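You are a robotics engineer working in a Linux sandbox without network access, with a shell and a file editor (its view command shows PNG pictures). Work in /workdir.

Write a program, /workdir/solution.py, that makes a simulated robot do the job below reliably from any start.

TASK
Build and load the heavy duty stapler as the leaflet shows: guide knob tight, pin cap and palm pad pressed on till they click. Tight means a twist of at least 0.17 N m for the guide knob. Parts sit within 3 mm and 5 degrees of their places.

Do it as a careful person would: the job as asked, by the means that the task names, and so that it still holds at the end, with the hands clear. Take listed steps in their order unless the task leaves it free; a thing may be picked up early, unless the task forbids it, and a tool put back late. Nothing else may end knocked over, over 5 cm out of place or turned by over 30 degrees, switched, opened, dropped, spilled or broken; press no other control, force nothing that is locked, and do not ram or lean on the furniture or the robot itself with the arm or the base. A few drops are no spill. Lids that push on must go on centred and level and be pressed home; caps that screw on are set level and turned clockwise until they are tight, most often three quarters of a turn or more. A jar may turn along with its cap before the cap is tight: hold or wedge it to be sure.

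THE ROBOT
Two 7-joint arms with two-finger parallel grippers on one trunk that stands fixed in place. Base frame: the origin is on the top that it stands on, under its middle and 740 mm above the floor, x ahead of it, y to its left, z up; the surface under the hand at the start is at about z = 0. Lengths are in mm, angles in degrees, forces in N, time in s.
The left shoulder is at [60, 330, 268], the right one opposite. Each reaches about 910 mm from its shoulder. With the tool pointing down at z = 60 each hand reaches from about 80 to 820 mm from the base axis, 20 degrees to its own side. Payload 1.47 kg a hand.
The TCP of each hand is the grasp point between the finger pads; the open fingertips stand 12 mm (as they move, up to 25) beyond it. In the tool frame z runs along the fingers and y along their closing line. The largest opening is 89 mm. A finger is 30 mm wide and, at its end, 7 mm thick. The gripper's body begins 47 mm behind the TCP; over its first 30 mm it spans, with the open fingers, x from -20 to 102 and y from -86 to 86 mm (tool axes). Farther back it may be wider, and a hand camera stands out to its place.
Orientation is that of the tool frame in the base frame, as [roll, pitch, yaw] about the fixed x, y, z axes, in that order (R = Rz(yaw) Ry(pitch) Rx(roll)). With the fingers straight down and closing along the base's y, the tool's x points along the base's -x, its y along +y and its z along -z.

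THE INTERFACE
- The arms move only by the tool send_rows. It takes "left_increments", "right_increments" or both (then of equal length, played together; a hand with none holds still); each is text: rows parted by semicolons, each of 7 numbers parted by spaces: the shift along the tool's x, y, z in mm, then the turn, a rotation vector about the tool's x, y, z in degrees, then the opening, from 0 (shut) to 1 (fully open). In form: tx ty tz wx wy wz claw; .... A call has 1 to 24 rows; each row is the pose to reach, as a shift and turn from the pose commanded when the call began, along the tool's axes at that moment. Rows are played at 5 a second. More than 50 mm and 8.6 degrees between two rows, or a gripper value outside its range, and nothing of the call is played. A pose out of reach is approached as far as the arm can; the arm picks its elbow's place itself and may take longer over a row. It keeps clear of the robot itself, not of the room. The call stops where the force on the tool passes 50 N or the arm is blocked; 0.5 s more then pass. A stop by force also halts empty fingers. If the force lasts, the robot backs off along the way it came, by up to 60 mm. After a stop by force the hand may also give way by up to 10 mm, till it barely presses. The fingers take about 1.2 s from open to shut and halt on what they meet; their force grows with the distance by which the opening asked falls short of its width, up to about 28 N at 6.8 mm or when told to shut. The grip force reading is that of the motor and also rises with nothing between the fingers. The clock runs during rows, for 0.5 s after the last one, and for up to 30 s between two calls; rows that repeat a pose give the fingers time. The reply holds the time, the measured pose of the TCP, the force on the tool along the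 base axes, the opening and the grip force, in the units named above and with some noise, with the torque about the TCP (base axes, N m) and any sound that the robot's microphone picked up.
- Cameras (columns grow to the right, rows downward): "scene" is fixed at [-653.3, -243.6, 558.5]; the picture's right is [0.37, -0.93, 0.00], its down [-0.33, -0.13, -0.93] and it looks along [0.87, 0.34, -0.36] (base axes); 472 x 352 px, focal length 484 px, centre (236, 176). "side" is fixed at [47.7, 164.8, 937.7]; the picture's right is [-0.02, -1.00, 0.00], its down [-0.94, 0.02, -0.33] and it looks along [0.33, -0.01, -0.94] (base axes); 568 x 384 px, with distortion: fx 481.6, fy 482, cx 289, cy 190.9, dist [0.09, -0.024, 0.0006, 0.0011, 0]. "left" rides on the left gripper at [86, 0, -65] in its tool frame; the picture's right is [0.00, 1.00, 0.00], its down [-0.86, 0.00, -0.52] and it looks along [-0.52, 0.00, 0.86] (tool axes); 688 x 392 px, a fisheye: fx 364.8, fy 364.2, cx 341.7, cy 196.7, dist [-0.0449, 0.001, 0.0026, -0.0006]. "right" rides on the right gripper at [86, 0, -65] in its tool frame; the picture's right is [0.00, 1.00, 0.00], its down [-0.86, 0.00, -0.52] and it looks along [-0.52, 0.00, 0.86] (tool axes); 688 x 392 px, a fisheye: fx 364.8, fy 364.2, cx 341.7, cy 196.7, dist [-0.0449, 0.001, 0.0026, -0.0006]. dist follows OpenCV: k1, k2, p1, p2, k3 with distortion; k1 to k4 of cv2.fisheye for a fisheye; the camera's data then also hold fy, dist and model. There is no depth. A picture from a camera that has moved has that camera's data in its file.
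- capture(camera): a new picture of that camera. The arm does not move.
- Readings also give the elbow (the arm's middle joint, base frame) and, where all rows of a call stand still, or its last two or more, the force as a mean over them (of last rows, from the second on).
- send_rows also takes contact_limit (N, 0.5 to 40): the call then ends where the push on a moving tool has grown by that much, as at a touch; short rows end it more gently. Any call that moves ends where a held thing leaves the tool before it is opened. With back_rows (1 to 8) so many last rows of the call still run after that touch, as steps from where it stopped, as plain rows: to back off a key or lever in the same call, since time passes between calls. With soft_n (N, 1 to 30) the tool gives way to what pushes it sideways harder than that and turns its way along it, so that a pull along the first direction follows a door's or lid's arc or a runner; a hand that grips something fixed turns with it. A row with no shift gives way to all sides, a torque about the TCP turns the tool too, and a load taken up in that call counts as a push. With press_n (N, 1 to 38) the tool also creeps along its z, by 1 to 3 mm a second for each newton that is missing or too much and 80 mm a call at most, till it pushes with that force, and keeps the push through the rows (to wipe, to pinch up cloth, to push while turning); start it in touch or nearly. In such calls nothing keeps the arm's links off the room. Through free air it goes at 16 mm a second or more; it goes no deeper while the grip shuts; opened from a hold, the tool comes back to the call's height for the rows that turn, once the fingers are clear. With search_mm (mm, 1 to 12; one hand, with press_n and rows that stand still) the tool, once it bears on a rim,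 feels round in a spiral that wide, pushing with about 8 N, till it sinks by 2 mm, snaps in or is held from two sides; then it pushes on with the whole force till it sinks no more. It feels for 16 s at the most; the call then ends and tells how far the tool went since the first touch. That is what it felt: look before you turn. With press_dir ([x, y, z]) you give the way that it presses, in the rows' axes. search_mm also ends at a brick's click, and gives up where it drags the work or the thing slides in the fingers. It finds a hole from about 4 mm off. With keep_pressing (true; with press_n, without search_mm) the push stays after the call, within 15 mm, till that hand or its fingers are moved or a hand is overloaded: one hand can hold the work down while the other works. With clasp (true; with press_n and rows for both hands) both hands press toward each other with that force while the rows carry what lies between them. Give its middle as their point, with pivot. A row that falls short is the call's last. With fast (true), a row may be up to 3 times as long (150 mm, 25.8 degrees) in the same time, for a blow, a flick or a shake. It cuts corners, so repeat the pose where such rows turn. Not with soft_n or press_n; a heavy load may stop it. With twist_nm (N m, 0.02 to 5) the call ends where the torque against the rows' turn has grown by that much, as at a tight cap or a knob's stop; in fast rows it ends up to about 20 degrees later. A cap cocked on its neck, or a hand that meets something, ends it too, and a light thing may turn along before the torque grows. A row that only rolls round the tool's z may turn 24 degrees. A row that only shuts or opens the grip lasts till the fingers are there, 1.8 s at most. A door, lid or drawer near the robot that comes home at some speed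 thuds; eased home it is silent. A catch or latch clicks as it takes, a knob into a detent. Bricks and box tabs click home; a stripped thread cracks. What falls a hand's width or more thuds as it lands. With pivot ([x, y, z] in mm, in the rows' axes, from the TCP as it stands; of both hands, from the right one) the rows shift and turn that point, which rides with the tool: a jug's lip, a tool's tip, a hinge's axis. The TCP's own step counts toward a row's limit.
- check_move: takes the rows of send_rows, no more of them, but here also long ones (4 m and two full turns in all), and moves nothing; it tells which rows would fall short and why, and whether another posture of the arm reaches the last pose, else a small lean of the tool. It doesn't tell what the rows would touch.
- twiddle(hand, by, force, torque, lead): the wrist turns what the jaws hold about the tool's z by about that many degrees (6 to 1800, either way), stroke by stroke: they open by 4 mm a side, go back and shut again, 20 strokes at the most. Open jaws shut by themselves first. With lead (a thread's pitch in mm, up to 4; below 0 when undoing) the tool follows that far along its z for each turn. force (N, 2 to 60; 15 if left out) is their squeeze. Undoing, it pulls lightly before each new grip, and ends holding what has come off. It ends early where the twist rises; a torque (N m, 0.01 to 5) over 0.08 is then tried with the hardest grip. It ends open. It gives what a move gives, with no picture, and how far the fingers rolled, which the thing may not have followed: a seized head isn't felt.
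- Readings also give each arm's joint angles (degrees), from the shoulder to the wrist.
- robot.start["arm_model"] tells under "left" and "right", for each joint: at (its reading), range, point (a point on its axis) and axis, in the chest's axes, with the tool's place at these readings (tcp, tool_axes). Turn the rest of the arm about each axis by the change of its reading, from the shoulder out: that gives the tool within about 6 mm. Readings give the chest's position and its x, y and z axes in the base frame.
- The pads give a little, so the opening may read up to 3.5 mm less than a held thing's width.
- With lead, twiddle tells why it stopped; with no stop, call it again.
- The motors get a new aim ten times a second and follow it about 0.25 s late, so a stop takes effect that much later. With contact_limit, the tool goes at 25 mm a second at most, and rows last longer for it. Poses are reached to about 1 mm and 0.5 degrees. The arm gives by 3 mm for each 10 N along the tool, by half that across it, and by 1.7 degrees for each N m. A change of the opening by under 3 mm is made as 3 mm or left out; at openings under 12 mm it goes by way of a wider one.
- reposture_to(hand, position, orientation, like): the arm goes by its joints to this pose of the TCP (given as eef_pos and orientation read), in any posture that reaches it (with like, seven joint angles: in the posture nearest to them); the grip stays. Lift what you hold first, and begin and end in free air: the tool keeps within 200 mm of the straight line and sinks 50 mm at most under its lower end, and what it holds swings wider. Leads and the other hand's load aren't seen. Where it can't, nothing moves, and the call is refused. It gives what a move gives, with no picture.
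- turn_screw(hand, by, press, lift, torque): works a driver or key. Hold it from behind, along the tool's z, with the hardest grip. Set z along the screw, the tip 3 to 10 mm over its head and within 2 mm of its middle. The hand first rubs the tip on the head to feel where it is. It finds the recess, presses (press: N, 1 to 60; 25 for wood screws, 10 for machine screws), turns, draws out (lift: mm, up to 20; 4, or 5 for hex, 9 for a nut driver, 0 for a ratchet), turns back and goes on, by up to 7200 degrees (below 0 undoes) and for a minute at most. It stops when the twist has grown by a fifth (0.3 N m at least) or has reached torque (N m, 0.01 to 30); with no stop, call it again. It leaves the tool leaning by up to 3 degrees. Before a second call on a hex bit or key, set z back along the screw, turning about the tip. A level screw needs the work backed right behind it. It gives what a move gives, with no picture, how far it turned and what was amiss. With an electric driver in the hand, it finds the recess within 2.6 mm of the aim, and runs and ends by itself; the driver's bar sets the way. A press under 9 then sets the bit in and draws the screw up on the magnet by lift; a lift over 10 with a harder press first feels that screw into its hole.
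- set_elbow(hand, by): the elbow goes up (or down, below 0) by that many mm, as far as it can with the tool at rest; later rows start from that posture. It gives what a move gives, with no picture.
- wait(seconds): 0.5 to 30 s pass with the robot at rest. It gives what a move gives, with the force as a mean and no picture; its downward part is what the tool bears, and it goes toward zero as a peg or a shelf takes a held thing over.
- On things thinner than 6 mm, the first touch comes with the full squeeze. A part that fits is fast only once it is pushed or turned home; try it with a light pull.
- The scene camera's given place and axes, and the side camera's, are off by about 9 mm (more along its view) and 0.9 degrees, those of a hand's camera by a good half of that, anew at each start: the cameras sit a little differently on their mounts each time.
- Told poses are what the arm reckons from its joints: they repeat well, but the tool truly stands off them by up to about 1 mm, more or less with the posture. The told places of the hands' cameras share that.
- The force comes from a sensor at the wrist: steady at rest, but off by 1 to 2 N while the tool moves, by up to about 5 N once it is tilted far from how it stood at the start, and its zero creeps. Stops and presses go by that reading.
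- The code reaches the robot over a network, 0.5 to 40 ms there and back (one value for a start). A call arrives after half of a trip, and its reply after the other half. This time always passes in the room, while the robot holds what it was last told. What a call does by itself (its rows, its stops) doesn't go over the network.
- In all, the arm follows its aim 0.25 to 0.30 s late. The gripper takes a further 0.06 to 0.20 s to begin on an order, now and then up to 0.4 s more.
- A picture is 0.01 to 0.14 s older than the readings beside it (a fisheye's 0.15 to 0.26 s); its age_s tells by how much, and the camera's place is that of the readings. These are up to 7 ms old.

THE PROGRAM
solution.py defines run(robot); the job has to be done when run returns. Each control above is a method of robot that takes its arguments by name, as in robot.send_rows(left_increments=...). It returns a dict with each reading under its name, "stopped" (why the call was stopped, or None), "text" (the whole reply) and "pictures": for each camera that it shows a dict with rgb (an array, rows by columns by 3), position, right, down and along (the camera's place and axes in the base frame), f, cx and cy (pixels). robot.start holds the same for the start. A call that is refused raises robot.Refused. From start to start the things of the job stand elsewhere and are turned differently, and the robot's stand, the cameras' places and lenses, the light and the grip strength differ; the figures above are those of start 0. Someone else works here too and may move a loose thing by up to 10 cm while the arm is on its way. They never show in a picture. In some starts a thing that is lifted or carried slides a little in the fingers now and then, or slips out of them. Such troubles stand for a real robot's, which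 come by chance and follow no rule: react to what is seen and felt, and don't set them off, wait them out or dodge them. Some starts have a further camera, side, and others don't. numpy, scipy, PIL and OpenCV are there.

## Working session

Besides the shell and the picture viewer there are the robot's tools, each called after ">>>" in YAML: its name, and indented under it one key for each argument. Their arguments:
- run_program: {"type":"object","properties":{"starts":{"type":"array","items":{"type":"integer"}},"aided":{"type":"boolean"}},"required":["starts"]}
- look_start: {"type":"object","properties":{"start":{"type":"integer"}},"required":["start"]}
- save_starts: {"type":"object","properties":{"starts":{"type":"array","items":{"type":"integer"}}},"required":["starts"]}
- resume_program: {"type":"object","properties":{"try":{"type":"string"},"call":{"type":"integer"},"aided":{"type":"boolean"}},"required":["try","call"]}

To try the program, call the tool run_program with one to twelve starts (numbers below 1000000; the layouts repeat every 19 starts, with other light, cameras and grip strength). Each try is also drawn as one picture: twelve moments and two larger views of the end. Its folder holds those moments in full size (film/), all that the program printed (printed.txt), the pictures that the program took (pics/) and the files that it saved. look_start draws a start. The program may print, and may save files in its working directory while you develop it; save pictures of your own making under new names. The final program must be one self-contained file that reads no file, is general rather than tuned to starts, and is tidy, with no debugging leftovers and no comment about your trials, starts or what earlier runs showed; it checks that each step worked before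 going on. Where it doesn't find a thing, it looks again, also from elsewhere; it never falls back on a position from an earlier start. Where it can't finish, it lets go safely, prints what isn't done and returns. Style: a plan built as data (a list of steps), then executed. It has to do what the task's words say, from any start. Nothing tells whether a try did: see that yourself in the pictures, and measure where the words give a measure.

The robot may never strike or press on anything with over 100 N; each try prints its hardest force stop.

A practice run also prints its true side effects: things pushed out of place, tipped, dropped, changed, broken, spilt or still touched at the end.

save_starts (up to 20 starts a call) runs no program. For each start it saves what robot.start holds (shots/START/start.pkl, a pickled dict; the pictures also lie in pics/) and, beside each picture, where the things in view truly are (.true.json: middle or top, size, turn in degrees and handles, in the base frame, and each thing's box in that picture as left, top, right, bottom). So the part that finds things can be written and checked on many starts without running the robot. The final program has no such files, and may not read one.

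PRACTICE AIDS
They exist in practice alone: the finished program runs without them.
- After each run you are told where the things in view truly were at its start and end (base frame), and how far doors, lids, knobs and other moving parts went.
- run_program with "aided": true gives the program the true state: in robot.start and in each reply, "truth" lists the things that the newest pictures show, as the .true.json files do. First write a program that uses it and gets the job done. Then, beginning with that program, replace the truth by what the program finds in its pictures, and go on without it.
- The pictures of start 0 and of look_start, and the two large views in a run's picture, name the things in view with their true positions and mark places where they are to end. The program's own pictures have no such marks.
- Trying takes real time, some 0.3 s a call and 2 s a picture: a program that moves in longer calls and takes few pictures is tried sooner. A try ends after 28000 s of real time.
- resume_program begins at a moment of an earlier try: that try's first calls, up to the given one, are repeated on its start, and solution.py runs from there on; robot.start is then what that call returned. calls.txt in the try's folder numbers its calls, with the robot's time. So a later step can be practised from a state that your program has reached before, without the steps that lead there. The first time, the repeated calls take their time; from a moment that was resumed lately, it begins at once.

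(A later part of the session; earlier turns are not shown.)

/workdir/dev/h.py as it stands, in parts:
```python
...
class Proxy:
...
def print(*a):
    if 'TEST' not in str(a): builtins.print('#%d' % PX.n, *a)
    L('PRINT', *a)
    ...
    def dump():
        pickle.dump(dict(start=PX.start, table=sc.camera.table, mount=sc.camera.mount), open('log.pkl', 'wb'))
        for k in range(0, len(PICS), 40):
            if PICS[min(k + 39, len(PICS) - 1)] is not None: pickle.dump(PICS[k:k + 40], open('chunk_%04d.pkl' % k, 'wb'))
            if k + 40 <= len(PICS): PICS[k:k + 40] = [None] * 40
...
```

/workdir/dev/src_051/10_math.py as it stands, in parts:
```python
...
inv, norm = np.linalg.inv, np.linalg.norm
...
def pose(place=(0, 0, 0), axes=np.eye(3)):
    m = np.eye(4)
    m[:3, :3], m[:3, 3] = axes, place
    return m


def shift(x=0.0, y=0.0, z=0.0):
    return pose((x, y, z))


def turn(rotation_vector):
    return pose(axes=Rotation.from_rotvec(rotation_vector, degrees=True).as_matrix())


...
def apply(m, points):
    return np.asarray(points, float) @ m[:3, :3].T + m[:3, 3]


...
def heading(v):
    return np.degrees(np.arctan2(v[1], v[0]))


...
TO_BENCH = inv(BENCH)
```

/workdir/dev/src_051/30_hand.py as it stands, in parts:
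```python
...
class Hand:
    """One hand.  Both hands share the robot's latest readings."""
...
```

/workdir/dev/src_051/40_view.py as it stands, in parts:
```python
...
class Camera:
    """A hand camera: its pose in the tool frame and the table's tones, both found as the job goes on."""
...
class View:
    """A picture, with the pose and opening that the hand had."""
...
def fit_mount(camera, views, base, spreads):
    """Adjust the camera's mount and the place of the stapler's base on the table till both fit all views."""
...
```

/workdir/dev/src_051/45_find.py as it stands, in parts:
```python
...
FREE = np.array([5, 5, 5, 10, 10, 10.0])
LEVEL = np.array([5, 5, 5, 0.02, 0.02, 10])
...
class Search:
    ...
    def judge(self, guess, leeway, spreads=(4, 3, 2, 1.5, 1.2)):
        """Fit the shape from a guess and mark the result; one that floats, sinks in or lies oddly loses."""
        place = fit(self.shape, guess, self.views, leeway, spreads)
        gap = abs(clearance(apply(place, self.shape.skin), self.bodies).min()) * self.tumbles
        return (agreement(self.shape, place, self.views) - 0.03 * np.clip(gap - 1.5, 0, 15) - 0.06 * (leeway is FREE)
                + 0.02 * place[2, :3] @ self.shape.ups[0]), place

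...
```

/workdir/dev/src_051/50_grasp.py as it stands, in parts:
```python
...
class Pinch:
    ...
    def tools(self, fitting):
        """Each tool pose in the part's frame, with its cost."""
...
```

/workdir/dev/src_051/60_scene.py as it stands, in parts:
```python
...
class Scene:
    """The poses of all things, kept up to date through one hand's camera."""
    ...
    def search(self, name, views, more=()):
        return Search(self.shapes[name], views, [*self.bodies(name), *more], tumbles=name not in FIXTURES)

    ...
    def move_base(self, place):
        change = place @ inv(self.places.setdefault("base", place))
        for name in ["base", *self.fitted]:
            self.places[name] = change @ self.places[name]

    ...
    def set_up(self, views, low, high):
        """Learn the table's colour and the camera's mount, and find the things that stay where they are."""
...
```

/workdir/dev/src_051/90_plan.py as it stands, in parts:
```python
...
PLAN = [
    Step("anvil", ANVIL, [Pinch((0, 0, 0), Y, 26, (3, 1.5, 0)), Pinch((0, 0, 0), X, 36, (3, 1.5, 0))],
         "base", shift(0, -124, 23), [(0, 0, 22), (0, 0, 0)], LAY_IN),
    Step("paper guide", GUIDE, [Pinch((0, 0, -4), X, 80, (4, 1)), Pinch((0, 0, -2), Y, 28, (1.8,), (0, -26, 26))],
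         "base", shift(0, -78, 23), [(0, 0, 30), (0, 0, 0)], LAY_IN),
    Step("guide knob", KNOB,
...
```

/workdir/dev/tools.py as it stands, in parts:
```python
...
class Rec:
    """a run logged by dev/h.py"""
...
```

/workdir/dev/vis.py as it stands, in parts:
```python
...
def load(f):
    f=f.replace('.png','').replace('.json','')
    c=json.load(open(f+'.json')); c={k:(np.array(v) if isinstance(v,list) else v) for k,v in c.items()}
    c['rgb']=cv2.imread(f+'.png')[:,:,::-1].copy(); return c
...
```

View /workdir/runs/051_start834009/film.png

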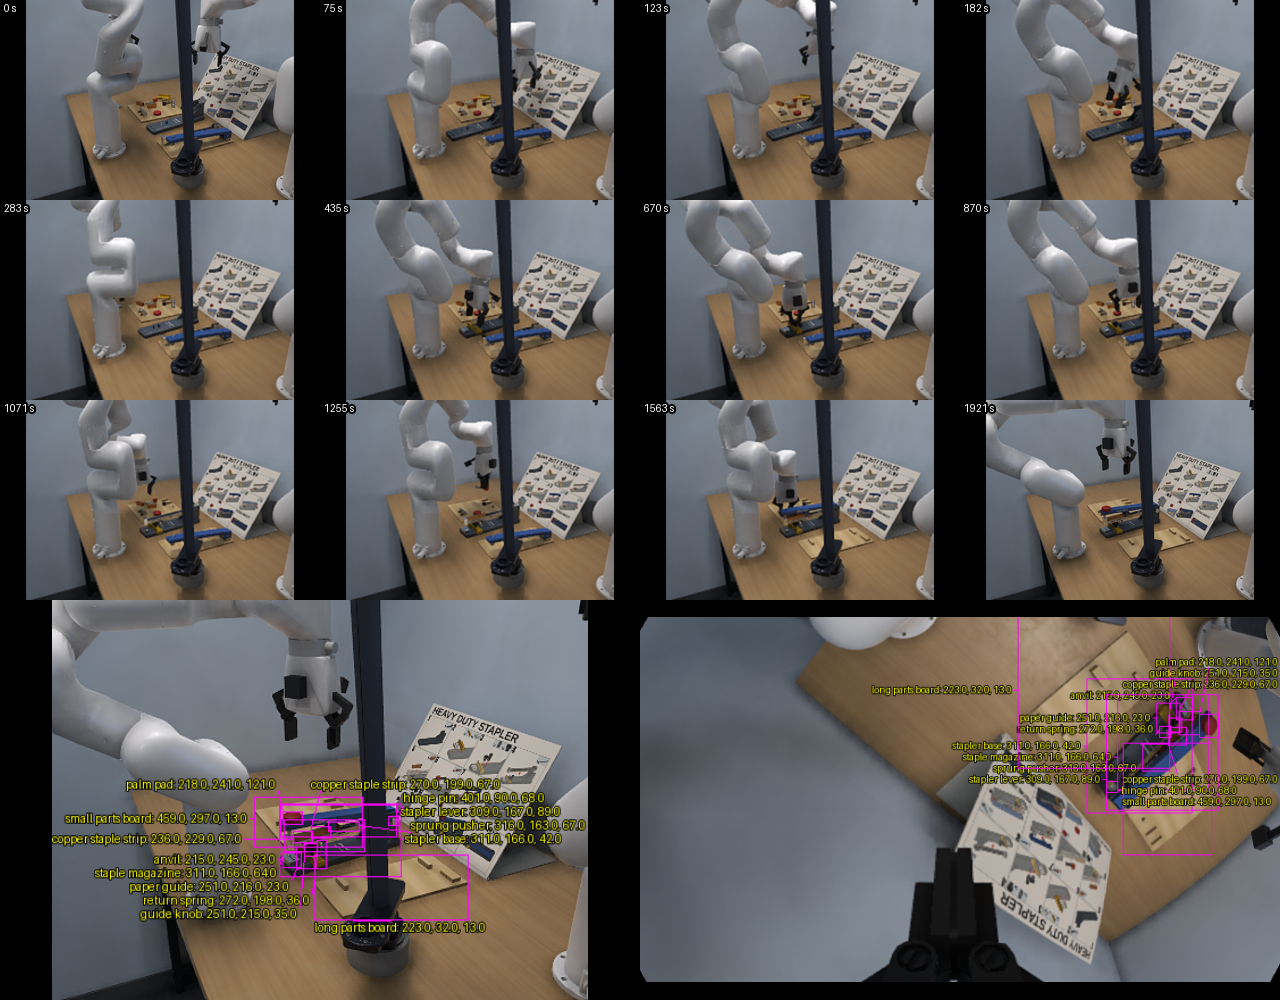

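View /workdir/runs/051_start459945/film.png

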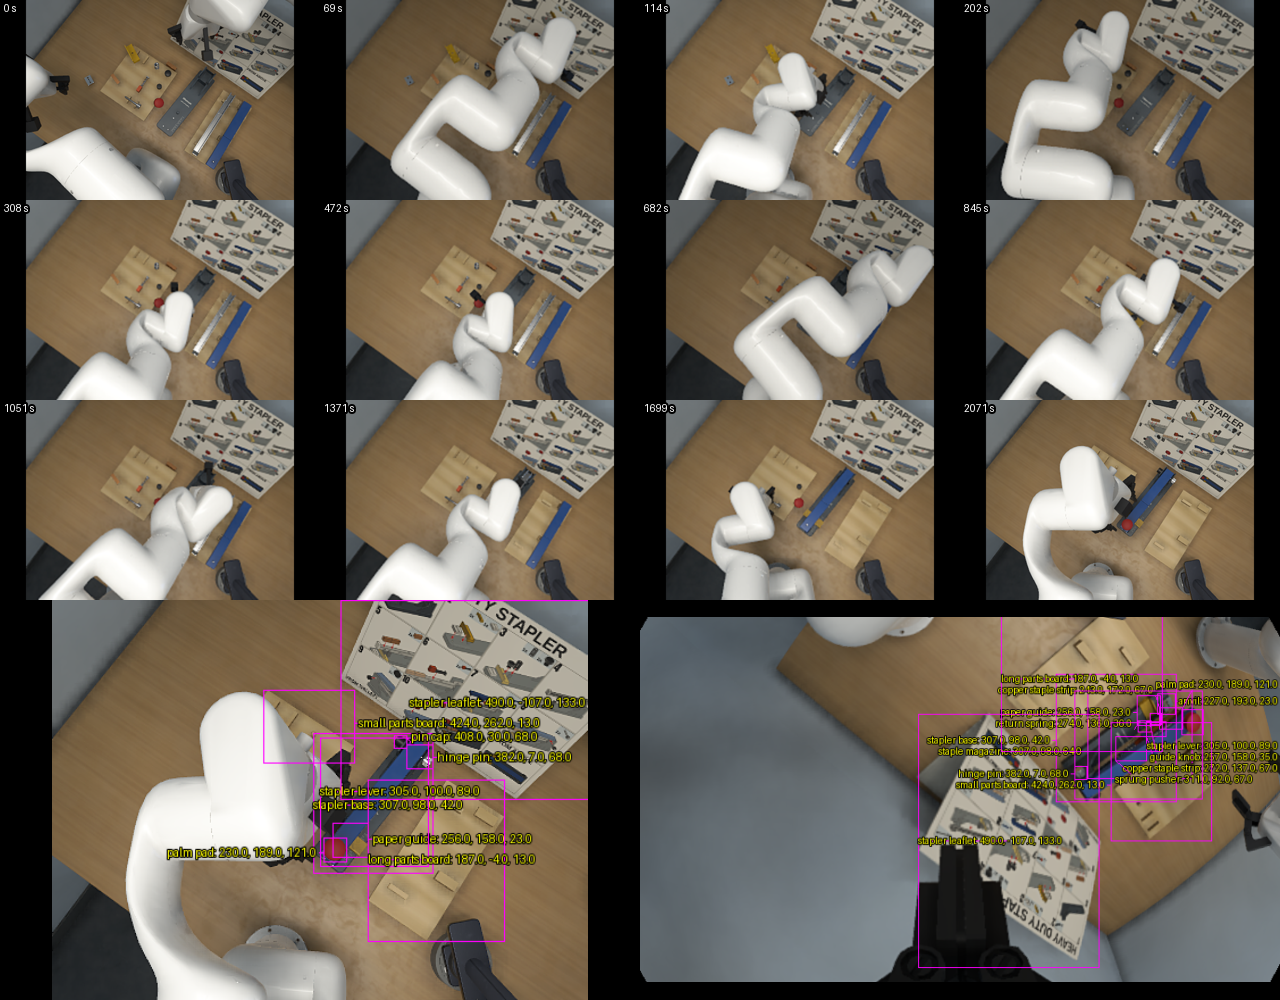

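```bash
cd /workdir && cat dev/h.py; cat dev/tools.py; cat dev/py; ls runs/050_start117472 | head -30; ls runs/045_start94254 runs/046_start4467 | head -40
```

```text
# ======== dev harness
import pickle, time, traceback, os, builtins
np.set_printoptions(suppress=True, precision=1, linewidth=200)
cv2.setNumThreads(1)
import ctypes
    for fn in ('scipy_openblas_set_num_threads64_', 'scipy_openblas_set_num_threads', 'openblas_set_num_threads', 'openblas_set_num_threads64_'):
        if hasattr(ctypes.CDLL(lib), fn): getattr(ctypes.CDLL(lib), fn)(1)
RESUME = None  #R
STOP = None
TN = {'stapler base':'base','staple magazine':'magazine','sprung pusher':'pusher','stapler lever':'lever','copper staple strip':'strip','stapler leaflet':'leaflet','small parts board':'small board','long parts board':'long board'}
class Proxy:
    def __init__(s, r): s.r, s.n, s.start, s.Refused, s.truth, s.t, s.pic = r, 0, dict(r.start), r.Refused, [], 0, 0
    def __getattr__(s, k):
        def f(**a):
            r = getattr(s.r, k)(**a); s.n += 1; s.t = r.get('time_s', s.t)
            if k == 'capture': s.truth = r.get('truth') or []
            else:
                g = lambda h: '%s f%s t%s w%.1f' % (apply(TO_BENCH, r[h+'_eef_pos']), apply(TO_BENCH, r.get(h+'_mean force', r[h+'_ft_force'])), (apply(TO_BENCH, r[h+'_torque'])*100).round(), r[h+'_gripper_width'])
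                o = {x: y for x, y in a.items() if 'increments' not in x and x not in ('position', 'orientation', 'like')}
                CL.write('%d t%.0f %s %s %s j%s %s %s %s\n' % (s.n, s.t, k[:6], o or '', g('left'), np.round(r['left_joint angles']).astype(int), 'R ' + g('right') if 'right_increments' in a else '', str(r['stopped'] or '')[:60], r.get('heard', ''))); CL.flush()
                if 'heard' in r: L('heard', r['heard'])
            return r
        return f
def L(*a): builtins.print('#%d t%.0f p%d' % (PX.n, PX.t, len(PICS)), *a, file=LG, flush=True)
def print(*a):
    if 'TEST' not in str(a): builtins.print('#%d' % PX.n, *a)
    L('PRINT', *a)
def terr(name, P):
    ts = [t for t in PX.truth if TN.get(t['name'], t['name']) in name]
    if not ts: return ''
    t = min(ts, key=lambda t: norm(apply(TO_BENCH, t['centre']) - P[:3, 3])); d = P[:3, 3] - apply(TO_BENCH, t['centre']) + (42*Z if name == 'base' else 0)
    return 'err%s tilt %.0f/%d' % (d, angle(P[:3, 2], Z), t['tilt'])
def after(cls, name, f):
    g = getattr(cls, name)
    def w(s, *a, **k):
        r = g(s, *a, **k); f(s, r, *a); return r
    setattr(cls, name, w); return w
def ori(T): return 'f%d l%d' % (heading(T[:3, 0]) % 360, round(angle(T[:3, 2], -Z)*np.sign(T[2, 0] + 1e-3)))
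def run(robot):
    global PX, LG, CL, PICS
    PX = Proxy(robot); LG = open('log.txt', 'w'); CL = open('mycalls.txt', 'w'); PICS = []; t0 = time.time(); first = 0
    if RESUME:
        st = pickle.load(open('/workdir/runs/%s/state_%d.pkl' % RESUME, 'rb')); PX.start = st['start'] | PX.start; PX.start['pictures'] = st['start']['pictures']; PX.n = st['n']; first = RESUME[1]
    job = Job(PX, PLAN); sc = job.scene; cur = ['']
    after(Scene, 'picture', lambda s, v: PICS.append(dict(png=cv2.imencode('.png', v.rgb)[1], tool=v.tool, width=s.hand.width, truth=PX.truth, step=cur[0], by=[f.name for f in traceback.extract_stack()][-12:-2], places=dict(s.places), mount=s.camera.mount, grasp=job.grasp and job.grasp.tool)))
    def ex(s, r, name, views):
        step = [x for x in PLAN if x.name == name][0]; agreement(step.shape, r[1], s.search(name, views).views); H = s.places.get(step.on, np.eye(4)) @ step.home
        L('examine', name, '%.2f' % r[0], (agreement.last*100).round(), r[1][:3, 3], terr(name, r[1]), 'HOME %s %.1f' % ((r[1]-H)[:3, 3] @ s.places['base'][:3, :3], step.shape.apart(r[1], H)[1]) if norm((r[1]-H)[:3, 3]) < 25 else '')
    after(Scene, 'examine', ex)
    after(Job, 'measure', lambda s, m, step, v: None if m > .5 and s.is_home(step) else L('measure', step.name, '%.2f' % m, s.is_home(step), 'key', apply(sc.places[step.name], step.key) - apply(s.home(step), step.key)))
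    after(Scene, 'comb', lambda s, r, name: L('comb', s.places[name][:3, 3]))
    after(Scene, 'move_base', lambda s, r, P: L('base %.2f %.2f %.2f yaw %.2f' % (*P[:3, 3], heading(P[:, 0])), terr('base', P)))
    after(Scene, 'survey', lambda s, r: L('survey missing', [n for n in s.shapes if n not in s.places], 'cpu %.0f' % time.process_time()))
    after(Planner, 'best', lambda s, g, *a: L('grasp', g and 'c%d w%d/%d %s>%s' % (g.cost, g.width, g.opening, ori(s.place @ g.tool), ori(g.goal @ g.tool))))
    after(Job, 'advance', lambda s, r, step, goal, way, *a: L('advance off', r, 'at', (s.held()-goal)[:3, 3] @ sc.places['base'][:3, :3]))
    after(Job, 'look_at_load', lambda s, r, step: L('load slid %.1f' % r, terr(step.name, s.held()), 'w%.1f' % s.hand.width))
    if 'hook' in globals(): hook(job)
    def dump():
        pickle.dump(dict(start=PX.start, table=sc.camera.table, mount=sc.camera.mount), open('log.pkl', 'wb'))
        for k in range(0, len(PICS), 40):
            if PICS[min(k + 39, len(PICS) - 1)] is not None: pickle.dump(PICS[k:k + 40], open('chunk_%04d.pkl' % k, 'wb'))
            if k + 40 <= len(PICS): PICS[k:k + 40] = [None] * 40
    try:
        if RESUME: sc.places, sc.fitted, sc.surveys, sc.camera.mount, sc.camera.table = st['scene']
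        else: job.stand_back()
        job.plan = PLAN[:STOP]; globals()['MOST_TROUBLES'] = 7; job.fastened = set(sc.fitted)
        def left(s, r):
            if r and r[0].name != cur[0]:
                k = PLAN.index(r[0]); cur[0] = r[0].name; L('STEP', k, cur[0]); dump()
                pickle.dump(dict(start=PX.start, n=PX.n, scene=(sc.places, sc.fitted, sc.surveys, sc.camera.mount, sc.camera.table)), open('state_%d.pkl' % k, 'wb'))
        after(Job, 'steps_left', left)
        while True:
            job.work()
            if not job.steps_left(): job.hand.move(raised(job.hand.pose, CLEAR_HEIGHT)); print('ALL DONE'); break
            bad = job.steps_left()[0]; print('FAILED', bad.name)
            if 'hook' not in globals() or bad.shape.long or bad.name in ('hinge pin', 'paper guide'): break
            job.plan.remove(bad)
    except Exception: print(traceback.format_exc()[-900:])
    dump()
    print('t%.0f pics %d real %.0f cpu %.0f' % (PX.t, len(PICS), time.time()-t0, time.process_time()))
import sys; sys.path.insert(0,'/workdir'); sys.path.insert(0,'/workdir/dev')
import pickle,glob,time,re
import sol
from sol import *
from vis import save,montage,pack,load
np.set_printoptions(suppress=True,precision=2,linewidth=170)
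def calviews(run):
    """views with bundle-adjusted poses"""
    C=pickle.load(open(f'/workdir/dev/cal_{run}_left.pkl','rb'))
    log=[l for l in pickle.load(open(glob.glob(f'/workdir/runs/{run}*/log.pkl')[0],'rb')) if l.get('cam','left')=='left']
    V=[]
    for c,l in zip(C,log):
        tool=pose(l['left_eef_pos'],Rotation.from_euler('xyz',l['left_orientation'],degrees=True).as_matrix())
        V.append(View(Camera(c,tool),c['rgb'],tool,l['left_gripper_width']))
    return V
def overlay(v,items,size=240,half=None,gam=.8,centre=None):
    sh,P=items[0][:2]; px=v.project(apply(P,sh.corners)); c=(px.min(0)+px.max(0))/2 if centre is None else np.array(centre); h=half or (px.max(0)-px.min(0)).max()*.6+6
    s=size/2/h; im=cv2.warpAffine(v.rgb,np.array([[s,0,size/2-s*c[0]],[0,s,size/2-s*c[1]]]),(size,size),flags=cv2.INTER_CUBIC)
    im=(255*(im/255)**gam).astype(np.uint8)
    for k,(sh,P) in enumerate(items):
        p=sh.outline(apply(inv(P),v.eye))[0]
        for u in ((v.project(apply(P,p))-c)*s+size/2).round().astype(int):
            if 0<=u.min() and u.max()<size-1: im[u[1]:u[1]+1+(size>300),u[0]:u[0]+1+(size>300)]=[(0,255,0),(255,0,255),(0,255,255)][min(k,2)]
    return im
def parfit(make,p0,cases,spreads=(3,2,1.5,1.2,1.2,1.2),leeway=(5,5,5,10,10,10),prior=2.):
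    """cases: list of [pose,views,blockers]; fits shape parameters (dict) and the poses"""
    from scipy.spatial import cKDTree
    names=list(p0); p=np.array([p0[n] for n in names],float); n=len(p); ps=p.copy(); P0=[c[0] for c in cases]
    for sp in spreads:
        S=make(**dict(zip(names,p))); D=[make(**dict(zip(names,p+.02*e))) for e in np.eye(n)]
        N=n+6*len(cases); pr=np.r_[np.full(n,prior),np.tile(3/np.square(leeway),len(cases))]; A=np.diag(pr)
        b=pr*np.r_[ps-p,np.concatenate([step_between(c[0],q) for c,q in zip(cases,P0)])]; res=[]
        for k,(P,V,Bl) in enumerate(cases):
            for v in V:
                Q=v.tool@P if Bl=='tool' else P
                m=v.match_edges(S,Q,sp)
                if not m: continue
                J=np.zeros((len(m.points),N)); J[:,n+6*k:n+6*k+6]=m.jacobian(Q[:3,3])@np.kron(np.eye(2),v.tool[:3,:3] if Bl=='tool' else np.eye(3))
                for i,d in enumerate(D):
                    q=apply(Q,d.outline(apply(inv(Q),v.eye))[0]); ds,j=cKDTree(q).query(m.points)
                    J[:,i]=dot(q[j]-m.points,m.rates)/.02*(ds<.06)
                W=J.T*m.weights(sp); A+=W@J; b+=W@m.offsets; res+=list(m.offsets[m.strengths>.3])
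        x=np.linalg.solve(A,b); p+=x[:n]
        for k,c in enumerate(cases): c[0]=nudged(c[0],x[n+6*k:n+6*k+6])
    sd=np.sqrt(np.diag(inv(A)))[:n]
    print(' '.join('%s=%.2f(%.2f)'%t for t in zip(names,p,sd)),'med|r| %.2f'%np.median(np.abs(res)))
    return make(**dict(zip(names,p)))
def desc(P): return '%s yaw %.2f tilt %.2f'%(P[:3,3].round(2),heading(P[:3,0]),angle(P[:3,2],Z))
SH={'stapler base':'BASE','anvil':'ANVIL','paper guide':'GUIDE','guide knob':'KNOB','return spring':'SPRING','staple magazine':'MAGAZINE','copper staple strip':'STRIP','sprung pusher':'PUSHER','stapler lever':'LEVER','hinge pin':'PIN','pin cap':'CAP','palm pad':'PAD','stapler leaflet':'LEAFLET','small parts board':'SMALL_BOARD','long parts board':'LONG_BOARD'}
def tshape(t): return getattr(sol,SH[t['name']])
def tpose(t):
    P=TO_BENCH@pose(t['centre'])@turn(t['yaw']*Z)
    if SH[t['name']] in('BASE','LEAFLET','SMALL_BOARD','LONG_BOARD'): P[2,3]=0
    if t['name']=='hinge pin': P=P@turn(90*X)
    return P
def loadrun(d):
    L=[l for l in pickle.load(open(f'/workdir/runs/{d}/log.pkl','rb')) if l['hand']=='left']
    for l in L:
        if not l.get('bench'): l['tool']=TO_BENCH@l['tool']
    cam=Camera(L[0]['pic'],L[0]['tool']); V=[View(cam,l['pic']['rgb'],l['tool'],l['width']) for l in L]
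    tr={}
    for l,v in zip(L,V):
        v.tag=l['tag']; v.truth=l['truth']
        if l['tag']=='survey':
            for t in l['truth']: tr[(t['name'],tuple(t['centre']))]=t
    return cam,V,list(tr.values())
def wire(v,bodies,size=344,half=172,centre=(344,196)):
    c=np.array(centre,float); s=size/2/half
    im=cv2.warpAffine(v.rgb,np.array([[s,0,size/2-s*c[0]],[0,s,size/2-s*c[1]]]),(size,size),flags=cv2.INTER_CUBIC); im=(255*(im/255)**.8).astype(np.uint8)
    for sh,P in bodies:
        for so in sh.solids:
            for u in ((v.project(apply(P,np.array([r[:3] for r in so.edge_samples(2)])))-c)*s+size/2).round().astype(int):
                if 0<=u.min() and u.max()<size: im[u[1],u[0]]=(0,255,0)
    return im
def loadsv(s):
    cam,V,tr=loadrun(f'007_start{s}'); cam.mount,cam.table,W=pickle.load(open(f'/tmp/sv{s}.pkl','rb'))
    return cam,V,tr,[(getattr(sol,n),P) for n,P in W]
def ortho(v,F,axis,val,ur,vr,s=6,gam=.75):
    u=np.arange(ur[0],ur[1],1/s); w=np.arange(vr[0],vr[1],1/s)[::-1]
    U,V=np.meshgrid(u,w); W=U*0+val
    P=np.stack({'z':(U,V,W),'x':(W,U,V),'y':(U,W,V)}[axis],-1)
    im=np.mean([cv2.remap(c.rgb,c.project(apply(F,P)).astype(np.float32),None,cv2.INTER_CUBIC) for c in (v if isinstance(v,list) else [v])],0)
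    im=(255*(im/255)**gam).astype(np.uint8)
    for a in range(int(np.ceil(ur[0]/5))*5,int(ur[1]),5):
        for b in range(int(np.ceil(vr[0]/5))*5,int(vr[1]),5):
            cv2.circle(im,(int(np.argmin(abs(u-a))),int(np.argmin(abs(w-b)))),int(a%10==0 and b%10==0),(0,255,0),-1)
    for a in range(int(np.ceil(ur[0]/10))*10,int(ur[1]),10): cv2.putText(im,str(a),(int(np.argmin(abs(u-a)))-10,11),0,.38,(255,0,0),1)
    for b in range(int(np.ceil(vr[0]/10))*10,int(vr[1]),10): cv2.putText(im,str(b),(0,int(np.argmin(abs(w-b)))+4),0,.38,(255,0,0),1)
    return im
TN = {'stapler base':'base','staple magazine':'magazine','sprung pusher':'pusher','stapler lever':'lever','copper staple strip':'strip','stapler leaflet':'leaflet','small parts board':'small board','long parts board':'long board'}
SHAPES = FIXTURES | {s.name: s.shape for s in PLAN}; STEP = {s.name: s for s in PLAN}
class Rec:
    """a run logged by dev/h.py"""
    def __init__(s, d):
        s.L = pickle.load(open(glob.glob(f'/workdir/runs/{d.replace("_","_start") if "start" not in d else d}/log.pkl')[0], 'rb')); s.P = s.L.get('pics') or [p for f in sorted(glob.glob(f'/workdir/runs/{d.replace("_","_start")}/chunk_*.pkl')) for p in pickle.load(open(f, 'rb'))]; st = s.L['start']
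        s.hand = Hand(None, 'left', dict(st)); s.sc = Scene(s.hand, {x.name: x.shape for x in PLAN}); s.cam = s.sc.camera; s.told = s.cam.mount
        s.cam.mount, s.cam.table = s.L['mount'], s.L['table']
    def view(s, k):
        p = s.P[k]; v = View(s.cam, cv2.imdecode(p['png'], 1), p['tool'], p['width']); v.truth = p['truth']; return v
    def views(s, ks): return [s.view(k) for k in ks]
    def at(s, k):
        s.sc.places = dict(s.P[k]['places'])
        if s.sc.places.pop('wall', None) is not None: s.sc.places['walls'] = shift(s.sc.places['long board'][0, 3] - 760, 525)
        return s.sc
    def terr(s, k, name, P):
        ts = [t for j in np.atleast_1d(k) for t in s.P[j]['truth'] if TN.get(t['name'], t['name']) in name]
        if not ts: return None
        t = min(ts, key=lambda t: norm(apply(TO_BENCH, t['centre']) - P[:3, 3])); return P[:3, 3] - apply(TO_BENCH, t['centre']) * (1, 1, name not in FIXTURES)
    def find(s, step, by): return [k for k, p in enumerate(s.P) if p['step'] == step and by in p['by']]
#!/bin/bash
# py [args] < script : run with tools imported
export OMP_NUM_THREADS=1 OPENBLAS_NUM_THREADS=1; cd /workdir/dev; f=$(mktemp /workdir/dev/tmp_XXXX.py); (echo "from tools import *"; cat) > $f; python3 $f "$@"; rm $f
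calls.txt
chunk_0000.pkl
chunk_0040.pkl
chunk_0080.pkl
chunk_0120.pkl
chunk_0160.pkl
chunk_0200.pkl
chunk_0240.pkl
chunk_0280.pkl
film
film.png
log.pkl
log.txt
mycalls.txt
printed.txt
solution.py
state_0.pkl
state_1.pkl
state_10.pkl
state_11.pkl
state_2.pkl
state_3.pkl
state_4.pkl
state_5.pkl
state_6.pkl
state_7.pkl
state_8.pkl
state_9.pkl
runs/045_start94254:
calls.txt
film
film.png
log.pkl
log.txt
mycalls.txt
printed.txt
solution.py

runs/046_start4467:
calls.txt
film
film.png
log.pkl
log.txt
mycalls.txt
printed.txt
solution.py
```

```bash
cd /workdir && tail -30 runs/050_start117472/log.txt | cut -c1-220; ls runs | cut -c1-3 | sort | uniq -c
```

```text
#1364 t1999 p215 base -342.80 137.26 0.03 yaw 6.62 err[0.9 0.1 0. ] tilt 0/0
#1364 t1999 p215 examine hinge pin 0.54 [35. 28.  0.] [-354.2  254.2   67.5] err[ 0.7 -0.4 -0.5] tilt 90/90 HOME [ 0.5 -0.5 -0.7] 0.2
#1364 t1999 p215 STEP 10 pin cap
#1378 t2016 p218 examine pin cap 1.03 [61. 81.  0.] [-438.2  138.2   15.5] err[ 0.9  0.4 -0.5] tilt 0/0 
#1378 t2016 p218 grasp c48 w20/34 f79 l40>f174 l-51
#1399 t2062 p220 load slid 0.2 err[ 1.2 -0.2  0.4] tilt 90/90 w20.0
#1401 t2067 p220 advance off [0. 0. 0.] at [-0.1 -0.1  0.1]
#1402 t2070 p220 advance off [0. 0. 0.] at [1.5 0.1 0.2]
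#1419 t2095 p220 heard snap
#1444 t2129 p223 base -342.55 137.28 -0.35 yaw 6.61 err[ 1.1  0.1 -0.3] tilt 0/0
#1444 t2129 p223 measure pin cap 0.41 True key [-0.3  0.1  0. ]
#1444 t2129 p223 STEP 11 palm pad
#1505 t2205 p235 base -343.07 137.37 0.24 yaw 6.55 err[0.6 0.2 0.2] tilt 0/0
#1519 t2225 p238 examine palm pad 1.06 [64. 81.  0.] [-458.4   87.2   16.4] err[0.5 0.2 0.4] tilt 0/0 
#1519 t2225 p238 grasp c0 w38/52 f128 l0>f136 l0
#1532 t2246 p239 PRINT palm pad: TEST drop at [-107.2  -42.   162.9] w0
#1561 t2278 p246 base -343.05 137.24 0.48 yaw 6.52 err[0.6 0.1 0.5] tilt 0/0
#1561 t2278 p246 survey missing [] cpu 384
#1574 t2303 p249 examine palm pad 1.09 [66. 82.  0.] [-460.7   87.7   16. ] err[ 0.4 -0.  -0. ] tilt 0/0 
#1636 t2378 p261 base -343.08 137.21 0.19 yaw 6.57 err[0.6 0.  0.2] tilt 0/0
#1698 t2456 p273 base -343.09 137.27 0.08 yaw 6.55 err[0.6 0.1 0.1] tilt 0/0
#1712 t2477 p276 examine palm pad 1.06 [63. 82.  0.] [-460.9   87.3   16.2] err[ 0.2 -0.4  0.2] tilt 0/0 
#1712 t2477 p276 grasp c0 w38/52 f132 l0>f136 l0
#1725 t2498 p278 load slid 0.0 err[ 0.2 -0.3  0.8] tilt 0/1 w37.6
#1729 t2504 p279 load slid 0.0 err[ 0.  -0.6  0.3] tilt 0/1 w37.6
#1731 t2508 p279 advance off [0.  0.3 0. ] at [ 0.1  0.6 -0.2]
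#1751 t2536 p279 heard snap
#1778 t2566 p282 base -342.86 137.05 0.32 yaw 6.66 err[ 0.8 -0.1  0.3] tilt 0/0
#1779 t2569 p282 PRINT ALL DONE
#1779 t2569 p282 PRINT t2569 pics 282 real 3531 cpu 400
      1 002
      1 003
      1 005
      1 006
      6 007
      1 008
      1 009
      1 010
      1 011
      1 012
      1 013
      1 014
      1 015
      1 016
      1 017
      1 018
      1 019
      1 020
      1 021
      1 022
      1 023
      1 024
      1 025
      2 026
      2 027
      1 028
      8 029
      1 030
     12 031
     12 032
      1 033
      1 034
      1 035
      1 036
      1 037
      1 038
      1 039
      1 041
     12 042
     12 043
      1 044
     11 045
     12 046
      1 047
      1 048
     10 049
     12 050
     12 051
```

```bash
cd /workdir && ls -d runs/*/chunk_0000.pkl | cut -d/ -f2 | tr '\n' ' '; cat > dev/yaw.py <<'E'
import os
pat=sys.argv[1]
for d in sorted(glob.glob('/workdir/runs/%s_*/chunk_0000.pkl'%pat)):
    name=d.split('/')[3].replace('_start','_')
    R=Rec(name)
    if not R.P[0]['truth']: continue
    st={}; out=[]; last=None
    def row():
        b=st['stapler base']; 
        # base heading from anvil+guide+pin if the yaw is rounded
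        B=pose(b['centre'])@turn(b['yaw']*Z)
        f=lambda n,y: apply(inv(B)@pose(st[n]['centre'])@turn(st[n]['yaw']*Z),(0,y,0))
        o=[]
        for n,y in (('staple magazine',0),('staple magazine',-98),('stapler lever',0),('stapler lever',-117)):
            p=f(n,y); o.append('%4.1f'%p[0] if abs(p[0])<9 else '   .')
        return ' '.join(o)
    for p in R.P:
        if last and p['step']!=last and last in('magazine','pusher','lever','hinge pin','pin cap'): out.append(last[:3]+'['+row()+']')
        last=p['step']
        for t in p['truth']: st[t['name']]=t
    out.append('end['+row()+']')
    print(name[4:],' '.join(out[-6:]))
print(R.P[0]['truth'][:2])
E
dev/py 050 < dev/yaw.py
```

```text
045_start147192 045_start342703 045_start425972 045_start524268 045_start607179 050_start117472 050_start290813 050_start313336 050_start342821 050_start406598 050_start422383 050_start464764 050_start600582 050_start630915 050_start681925 050_start805093 050_start873743 117472 mag[ 0.8 -0.9    .    .] pus[ 0.8 -0.9    .    .] lev[ 0.8  0.8  0.4  0.4] hin[ 0.8  0.8  0.4  0.4] pin[ 0.8  0.8  0.4  0.4] end[ 0.0  0.0  0.4  0.4]
290813 mag[-0.0 -0.0    .    .] pus[-0.0 -0.0    .    .] lev[-0.0 -0.0  0.0  0.0] hin[-0.0 -0.0  0.0  0.0] pin[-0.0 -0.0 -0.7 -0.7] end[-0.7 -0.7 -0.7 -0.7]
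313336 mag[ 1.4  1.4    .    .] pus[ 1.4  1.4    .    .] lev[ 1.4  1.4  0.8  2.8] hin[ 0.7  2.4  0.8  2.8] pin[ 0.7  2.4  0.8  2.8] end[ 0.7  2.4  0.8  2.8]
342821 mag[-0.2 -0.2    .    .] pus[-0.2 -0.2    .    .] lev[-0.2 -0.2 -0.3 -0.3] hin[-0.8 -0.8 -0.3 -0.3] pin[-0.8 -0.8 -0.3 -0.3] end[-0.8 -0.8 -0.3 -0.3]
406598 end[   .    .    .    .]
422383 mag[ 0.0  1.7    .    .] pus[ 0.0  1.7    .    .] lev[ 0.0  1.7 -0.0  2.0] hin[ 0.0  1.7 -0.0  2.0] pin[ 0.0  1.7 -0.0  2.0] end[ 0.7  2.4 -0.7  1.3]
464764 mag[-0.8 -0.8    .    .] pus[-1.4 -1.4    .    .] end[ 0.1  0.1 -7.4  0.7]
600582 mag[ 0.0  0.0    .    .] pus[-0.7 -0.7    .    .] end[-0.7 -0.7  1.6 -4.5]
630915 mag[-0.1 -0.1    .    .] pus[ 0.0 -0.0    .    .] lev[ 0.0 -0.0  0.8  0.8] hin[ 0.0 -0.0  0.1  0.1] pin[ 0.0  1.7  0.8  0.8] end[ 0.0 -0.0  0.1  0.1]
681925 mag[ 0.0 -0.0    .    .] pus[ 0.0 -0.0    .    .] lev[ 0.0 -0.0 -0.7 -0.7] hin[-0.7 -0.7 -1.5 -1.5] pin[-0.7 -0.7 -1.5 -1.5] end[ 0.0 -0.0 -1.5 -1.5]
805093 mag[ 0.7  0.7    .    .] pus[ 0.7  0.7    .    .] lev[ 0.0  0.0 -0.8 -0.8] hin[ 0.0  0.0 -0.8 -0.8] pin[ 0.0  0.0 -0.8 -0.8] end[ 0.0  0.0 -0.1 -0.1]
873743 mag[-0.7 -0.7    .    .] pus[ 0.0 -1.7    .    .] lev[ 0.0 -1.7  0.6  0.6] hin[-0.7 -0.7 -0.1 -0.1] pin[-0.7 -0.7  0.6  0.6] end[-0.7 -0.7  0.6  0.6]
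[{'name': 'stapler base', 'centre': [333.0, 136.0, 42.0], 'size': [72.0, 280.0, 84.0], 'yaw': -131.0, 'tilt': 0, 'foot_top_z': [0.0, 84.0]}, {'name': 'anvil', 'centre': [444.0, 500.0, 5.0], 'size': [36.0, 26.0, 10.0], 'yaw': 27.0, 'tilt': 0, 'foot_top_z': [0.0, 10.0]}]
```

```bash
cd /workdir && ls runs/051_start357183/pics | sed -n 1,30p | tr '\n' ' '; ls runs/051_start357183/pics | tail -8 | tr '\n' ' '; cat runs/051_start357183/pics/$(ls runs/051_start357183/pics | grep json | tail -1); grep -c capture runs/051_start357183/calls.txt; tail -40 runs/051_start357183/calls.txt | tr '\n' ';'; nproc; cat dev/par.sh
```

```text
000_left.json 000_left.png 000_right.json 000_right.png 000_scene.json 000_scene.png 000_side.json 000_side.png 006_left.json 006_left.png 011_left.json 011_left.png 015_left.json 015_left.png 020_left.json 020_left.png 025_left.json 025_left.png 030_left.json 030_left.png 034_left.json 034_left.png 039_left.json 039_left.png 046_left.json 046_left.png 053_left.json 053_left.png 060_left.json 060_left.png 974_left.json 974_left.png 980_left.json 980_left.png 993_left.json 993_left.png 999_left.json 999_left.png {"position": [356.4, 131.9, 230.9], "right": [0.707, -0.7072, -0.0005], "down": [-0.6793, -0.6793, 0.2779], "along": [-0.1969, -0.1962, -0.9606], "f": 364.8, "cx": 341.7, "cy": 196.7, "fy": 364.2, "dist": [-0.0449, 0.001, 0.0026, -0.0006], "model": "fisheye", "age_s": 0.246}219
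1494 2217.1 s send_rows;1495 2218.2 s wait;1496 2220.5 s send_rows;1497 2221.7 s send_rows;1498 2222.9 s send_rows;1499 2224.1 s send_rows;1500 2225.2 s send_rows;1501 2226.4 s send_rows;1502 2227.6 s send_rows;1503 2228.8 s send_rows;1504 2230.0 s send_rows;1505 2231.1 s send_rows;1506 2232.3 s send_rows;1507 2233.5 s send_rows;1508 2234.7 s send_rows;1509 2235.8 s send_rows;1510 2237.0 s send_rows;1511 2238.2 s send_rows;1512 2239.4 s send_rows;1513 2241.8 s send_rows;1514 2243.0 s send_rows;1515 2244.3 s reposture_to;1516 2245.3 s wait;1517 2246.7 s send_rows;1518 2248.7 s send_rows;1519 2249.7 s wait;1520 2249.7 s capture;1521 2250.9 s send_rows;1522 2252.2 s reposture_to;1523 2253.2 s wait;1524 2254.6 s send_rows;1525 2255.6 s wait;1526 2255.7 s capture;1527 2256.9 s send_rows;1528 2258.2 s reposture_to;1529 2259.2 s wait;1530 2260.4 s send_rows;1531 2261.5 s wait;1532 2261.5 s capture;1533 2264.2 s send_rows;2
#!/bin/bash
export OMP_NUM_THREADS=1 OPENBLAS_NUM_THREADS=1; cd /workdir/dev; (python3 $1 1 2 7 >/tmp/a.txt 2>&1 & python3 $1 8 10 12 >/tmp/b.txt 2>&1; wait); cat /tmp/a.txt /tmp/b.txt
```

```bash
cd /workdir && cat > dev/raw.py <<'E'
from tools import *
import json,os
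class Raw:
    """a run of the final file: only its pictures"""
    def __init__(s,d):
        s.d='/workdir/runs/'+d.replace('_','_start'); F=sorted(glob.glob(s.d+'/pics/*_left.json'),key=lambda f:int(os.path.basename(f).split('_')[0])); s.F=F[1:]
        s.calls=[int(os.path.basename(f).split('_')[0]) for f in s.F]
        told=Rec.__new__(Rec); s.J=[json.load(open(f)) for f in s.F]
        L=pickle.load(open('/workdir/runs/050_start117472/log.pkl','rb')); st=L['start']
        s.sc=Scene(Hand(None,'left',dict(st)),{x.name:x.shape for x in PLAN}); told=s.sc.camera.told
        fr=lambda j: TO_BENCH@pose(j['position'],Rotation.from_matrix(np.c_[j['right'],j['down'],j['along']]).as_matrix())
        s.tools=[fr(j)@inv(told) for j in s.J]
        s.cam=s.sc.camera=Camera(s.J[0]|dict(rgb=s.rgb(0)),s.tools[0])
        c=s.d+'/cal.pkl'
        if not os.path.exists(c):
            V=s.views(range(8)); s.sc.set_up(V,(-800,-170,2),(-20,400,45))
            W=s.views(range(8,17))
            if s.sc.search('base',W).judge(s.sc.places['base'],LEVEL)[0]>.6: s.sc.move_base(fit_mount(s.cam,V+W,s.sc.places['base'],np.geomspace(4,1.2,8)))
            pickle.dump((s.cam.mount,s.cam.table,s.sc.places),open(c,'wb'))
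        s.cam.mount,s.cam.table,s.sc.places=pickle.load(open(c,'rb'))
    def rgb(s,k): return cv2.imread(s.F[k][:-4]+'png')[...,::-1].copy()
    def view(s,k,w=88.9): return View(s.cam,s.rgb(k),s.tools[k],w)
    def views(s,ks): return [s.view(k) for k in ks]
    def reviews(s):
        b=s.sc.places['base']; m=[abs(heading(t[:3,0]))<100 and (t@s.cam.mount)[2,3]<300 and abs((inv(b)@t)[0,3])<150 for t in s.tools]
        return [list(range(k-6,k+6)) for k in range(20,len(m)-6) if all(m[k:k+6]) and not m[k-1]]
E
cat > dev/yaw2.py <<'E'
from raw import *
for d in sorted(glob.glob('/workdir/runs/%s_*'%sys.argv[1]))[int(sys.argv[2])::2]:
    name=d.split('/')[3].replace('_start','_'); R=Raw(name); sc=R.sc; out=[]
    if '834009' in name: sc.places['base']=TO_BENCH@shift(311,166)@turn(-129*Z)
    rv=R.reviews(); n=len(R.F)
    for ks in rv[-3:]+[list(range(n-3,n))]:
        V=R.views(ks)
        for k in list(sc.places):
            if k in STEP: del sc.places[k]
        def put(names):
            for s in PLAN:
                if s.name in names: sc.places[s.name]=sc.places[s.on]@s.home
        sc.places['base']=sc.search('base',V).judge(sc.places['base'],LEVEL,(9,7,5,4,3,2,1.5,1.2))[1]
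        put([s.name for s in PLAN[:8]])
        ml,lv=sc.search('lever',V).judge(sc.places['base']@STEP['lever'].home,FREE)
        if ml>.4: sc.places['lever']=lv
        if len(ks)==3: put(['palm pad'])
        B=sc.places['base']=sc.search('base',V).judge(sc.places['base'],LEVEL)[1]
        mm,mg=sc.search('magazine',V).judge(B@STEP['magazine'].home,FREE)
        f=lambda P,y: apply(inv(B)@P,(0,y,0))[0]
        o='#%d mag %.2f %4.1f/%4.1f'%(R.calls[ks[0]],mm,f(mg,118),f(mg,-98))
        if ml>.4: o+=' lev %4.1f/%4.1f'%(f(lv,120),f(lv,-117))
        if len(ks)==3:
            mp,pd=sc.search('palm pad',V).judge(sc.places['palm pad'],LEVEL); o+=' pad %s'%(inv(B)@pd)[:3,3].round(1)
        out.append(o)
    print(name[4:],' | '.join(out),flush=True)
E
(dev/py 051 0 < dev/yaw2.py > /tmp/a.txt 2>&1 & dev/py 051 1 < dev/yaw2.py > /tmp/b.txt 2>&1; wait); cat /tmp/a.txt /tmp/b.txt
```

```text
357183 #1012 mag 0.66 -0.4/ 1.1 | #1331 mag 0.31  0.1/-0.1 lev  0.2/ 3.2 | #1470 mag 0.32  0.3/-0.1 lev  0.3/ 3.1 | #1588 mag 0.08  1.0/-0.1 lev  0.9/ 3.0 pad [   3.  -119.3  121.4]
459945 #781 mag -0.17  0.5/-0.4 | #1092 mag 0.63  0.6/ 0.8 | #1369 mag 0.27 -0.0/ 1.2 lev  0.5/ 0.3 | #1484 mag 0.09  0.4/ 0.9 lev  0.6/ 0.4 pad [   0.2 -119.6  122.3]
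514324 #549 mag -0.14  0.1/-0.5 | #957 mag 0.70  0.3/-0.2 | #1240 mag 0.32 -0.6/ 0.1 lev -0.9/-0.2 | #1356 mag 0.22  0.1/ 0.4 lev -0.5/ 0.0 pad [   0.1 -119.3  121.5]
693910 #803 mag 0.71 -0.1/ 0.1 | #1032 mag 0.68 -0.5/-0.1 | #1307 mag 0.31 -0.7/ 0.0 lev -0.8/-0.1 | #1429 mag 0.19  0.4/ 0.1 lev  0.2/-1.1 pad [  -1.1 -119.2  121.6]
794538 #1018 mag 0.75 -0.3/ 1.3 | #1080 mag 0.72 -0.3/ 1.3 | #1352 mag 0.31 -0.2/ 1.4 lev -0.1/ 0.4 | #1470 mag 0.18 -0.1/ 1.2 lev  0.6/ 0.0 pad [  -0.  -119.6  121.6]
877980 #842 mag 0.73  0.6/ 0.3 | #1127 mag 0.38 -0.6/ 0.3 lev -0.7/ 0.2 | #1239 mag 0.19 -0.2/ 0.6 lev -0.4/ 0.3 pad [   0.3 -119.2  121.7]
437777 #738 mag 0.68  0.4/ 0.6 | #1016 mag 0.31 -0.6/ 0.9 lev -0.4/ 0.3 | #1143 mag 0.22 -0.2/ 0.5 lev  0.3/-0.9 pad [  -1.  -118.8  121.6]
493009 #146 mag -0.23  0.2/ 0.3 | #878 mag 0.67  0.1/ 0.0 | #1150 mag 0.26  0.0/ 0.1 lev -0.8/ 0.2 | #1272 mag 0.14  0.5/ 0.1 lev -0.6/ 0.1 pad [   0.1 -119.5  121.4]
663266 #851 mag 0.70  0.5/ 0.3 | #1176 mag 0.31  0.3/ 0.3 lev -0.3/ 0.5 | #1301 mag 0.22  1.0/ 0.2 lev -0.1/ 0.5 pad [   0.3 -119.7  121.6]
741170 #804 mag 0.65  0.0/-0.1 | #1085 mag 0.33 -0.5/-0.0 lev -0.6/ 0.5 | #1209 mag 0.23  0.1/-0.4 lev -0.1/ 0.0 pad [  -0.  -119.2  121.9]
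834009 #97 mag -0.38 -0.3/-0.6 | #975 mag 0.60  0.4/-0.5 | #1259 mag 0.26 -0.1/-0.2 lev  0.4/ 0.7 | #1378 mag 0.06 -0.6/ 0.4 lev  1.0/ 0.3 pad [   0.3 -118.9  122. ]
922204 #819 mag 0.69 -0.2/ 1.4 | #1098 mag 0.34 -0.2/ 1.4 lev  0.7/ 0.7 | #1239 mag 0.34 -0.1/ 1.4 lev  0.7/ 0.8 | #1354 mag 0.19  0.2/ 2.0 lev  1.0/ 1.2 pad [   1.2 -119.2  121.4]
```

```bash
cd /workdir && cat > dev/yaw3.py <<'E'
for d in sorted(glob.glob('/workdir/runs/%s_*/chunk_0000.pkl'%sys.argv[1])):
    name=d.split('/')[3].replace('_start','_'); R=Rec(name); out=[]; last=None
    for p in R.P+[dict(R.P[-1],step='end')]:
        pl=p['places']
        if last and p['step']!=last:
            f=lambda n,y: apply(inv(pl['base'])@pl[n],(0,y,0))[0]
            if last in ('magazine','front strip','pusher','lever'): out.append('%s m%4.1f'%(last[:3],f('magazine',-98)))
            if last in ('lever','hinge pin','pin cap','palm pad') and 'lever' in pl and last in('lever','palm pad'): out.append('L%4.1f'%f('lever',-117))
        last=p['step']
    print(name,' '.join(out))
E
dev/py '0*' < dev/yaw3.py; sed -n '/STEP 4/,/STEP 5/p;/STEP 8/,/STEP 9/p' runs/050_start313336/log.txt | grep -v ' base ' | cut -c1-170 | tail -42
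```

```text
045_147192 mag m-1.5 fro m-0.8 pus m-0.7 lev m-1.0 L-1.3 L-0.4
045_342703 mag m 0.3 fro m 0.2 pus m 0.4 lev m-0.0 L 0.3 L 0.2
045_425972 mag m-0.8 fro m-1.0 pus m-0.9 lev m-1.1 L-0.1 L-0.3
045_524268 mag m 0.3 fro m 0.4 pus m 0.6 lev m 0.4 L-0.3 L-0.2
045_607179 mag m 0.4 fro m 0.1 pus m 0.3 lev m 0.1 L 0.3 L 0.3
050_117472 mag m 0.0 fro m 0.1 pus m 0.3 lev m 0.1 L-0.2 L 0.1
050_290813 mag m 0.3 fro m 0.4 pus m 0.3 lev m 0.0 L 0.2 L 0.2
050_313336 mag m 0.6 fro m 0.6 pus m 0.7 lev m 0.4 L 0.6 L 0.9
050_342821 mag m-0.1 fro m 0.1 pus m-0.1 lev m-0.2 L-0.2 L-0.3
050_406598 
050_422383 mag m 0.4 fro m 0.4 pus m 0.6 lev m 0.5 L 0.1 L 0.3
050_464764 mag m-1.1 fro m-1.0 pus m-1.1 lev m-0.8
050_600582 mag m-0.8 fro m-0.5 pus m-0.8 lev m-0.9
050_630915 mag m 0.3 fro m 0.2 pus m 0.4 lev m 0.1 L 0.1 L 0.4
050_681925 mag m 0.3 fro m 0.2 pus m 0.3 lev m 0.1 L-1.1 L-1.2
050_805093 mag m 0.5 fro m 0.5 pus m 0.7 lev m 0.3 L-0.7 L-0.7
050_873743 mag m 0.1 fro m-0.3 pus m-0.1 lev m-0.3 L 1.4 L 1.7
#1241 t1682 p187 STEP 4 magazine
#1270 t1714 p193 examine magazine 1.05 [58. 86.  1.] [-207.8  135.7   29.5] err[ 0.1 -0.  -0.5] tilt 0/0 
#1270 t1714 p193 grasp c12 w22/36 f89 l-10>f88 l-10
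#1283 t1748 p195 load slid 0.9 err[-0.2  0.5  0.5] tilt 0/0 w22.0
#1285 t1754 p195 advance off [0. 0. 0.] at [-0.1 -0.2 -0.7]
#1286 t1757 p195 advance off [0. 0. 0.] at [-0.4  0.   1.2]
#1287 t1758 p195 advance off [0. 0. 0.] at [-0.3 -1.8  1.1]
#1290 t1760 p196 load slid 0.0 err[ 0.1 -0.   0.4] tilt 0/0 w22.0
#1293 t1767 p196 advance off [ 0.9 -0.8 -0. ] at [ 0.4 -0.6  0.7]
#1327 t1804 p202 examine magazine 0.85 [56. 16.  0.] [-327.6  103.8   63.3] err[-0.3 -0.1 -0.7] tilt 0/0 HOME [ 0.7 -0.2 -0.7] 0.1
#1327 t1804 p202 STEP 5 front strip
#1486 t2040 p226 STEP 8 lever
#1555 t2115 p238 examine magazine 0.78 [55. 14.  0.] [-328.   103.8   63.8] err[-0.6 -0.1 -0.2] tilt 0/0 HOME [ 0.4 -0.4 -0.2] 0.0
#1555 t2115 p238 examine front strip 0.82 [54. 49.  0.] [-331.1    5.5   66.7] err[-0.2 -0.2 -0.3] tilt 0/0 HOME [-0.4 -0.2 -0. ] 0.2
#1555 t2115 p238 examine rear strip 1.01 [59. 66.  0.] [-329.2   50.8   66.7] err[ 0.3 -0.1 -0.3] tilt 0/0 HOME [ 0.2 -0.2 -0.1] 0.1
#1555 t2115 p238 examine pusher 1.03 [57. 48.  0.] [-327.9  110.1   67.3] err[ 0.2 -0.2  0.3] tilt 0/0 HOME [-0.1  0.1 -0.1] 0.4
#1585 t2181 p244 examine lever 1.12 [67. 71.  0.] [-144.9  132.6   48.1] err[0.1 0.4 0.1] tilt 0/0 
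#1585 t2181 p244 grasp c4 w33/47 f89 l0>f88 l0
#1598 t2216 p246 load slid 0.6 err[-0.1  0.  -1.1] tilt 0/0 w32.8
#1600 t2222 p246 advance off [0. 0. 0.] at [0.4 0.  0.5]
#1601 t2224 p246 advance off [0. 0. 0.] at [ 0.6  0.  -0.5]
#1636 t2260 p252 examine lever 1.17 [68. 86.  0.] [-327.8  102.4   88.6] err[ 0.3  0.6 -0.4] tilt 0/0 HOME [ 0.6  0.8 -0.7] 0.0
#1636 t2260 p252 STEP 9 hinge pin
```

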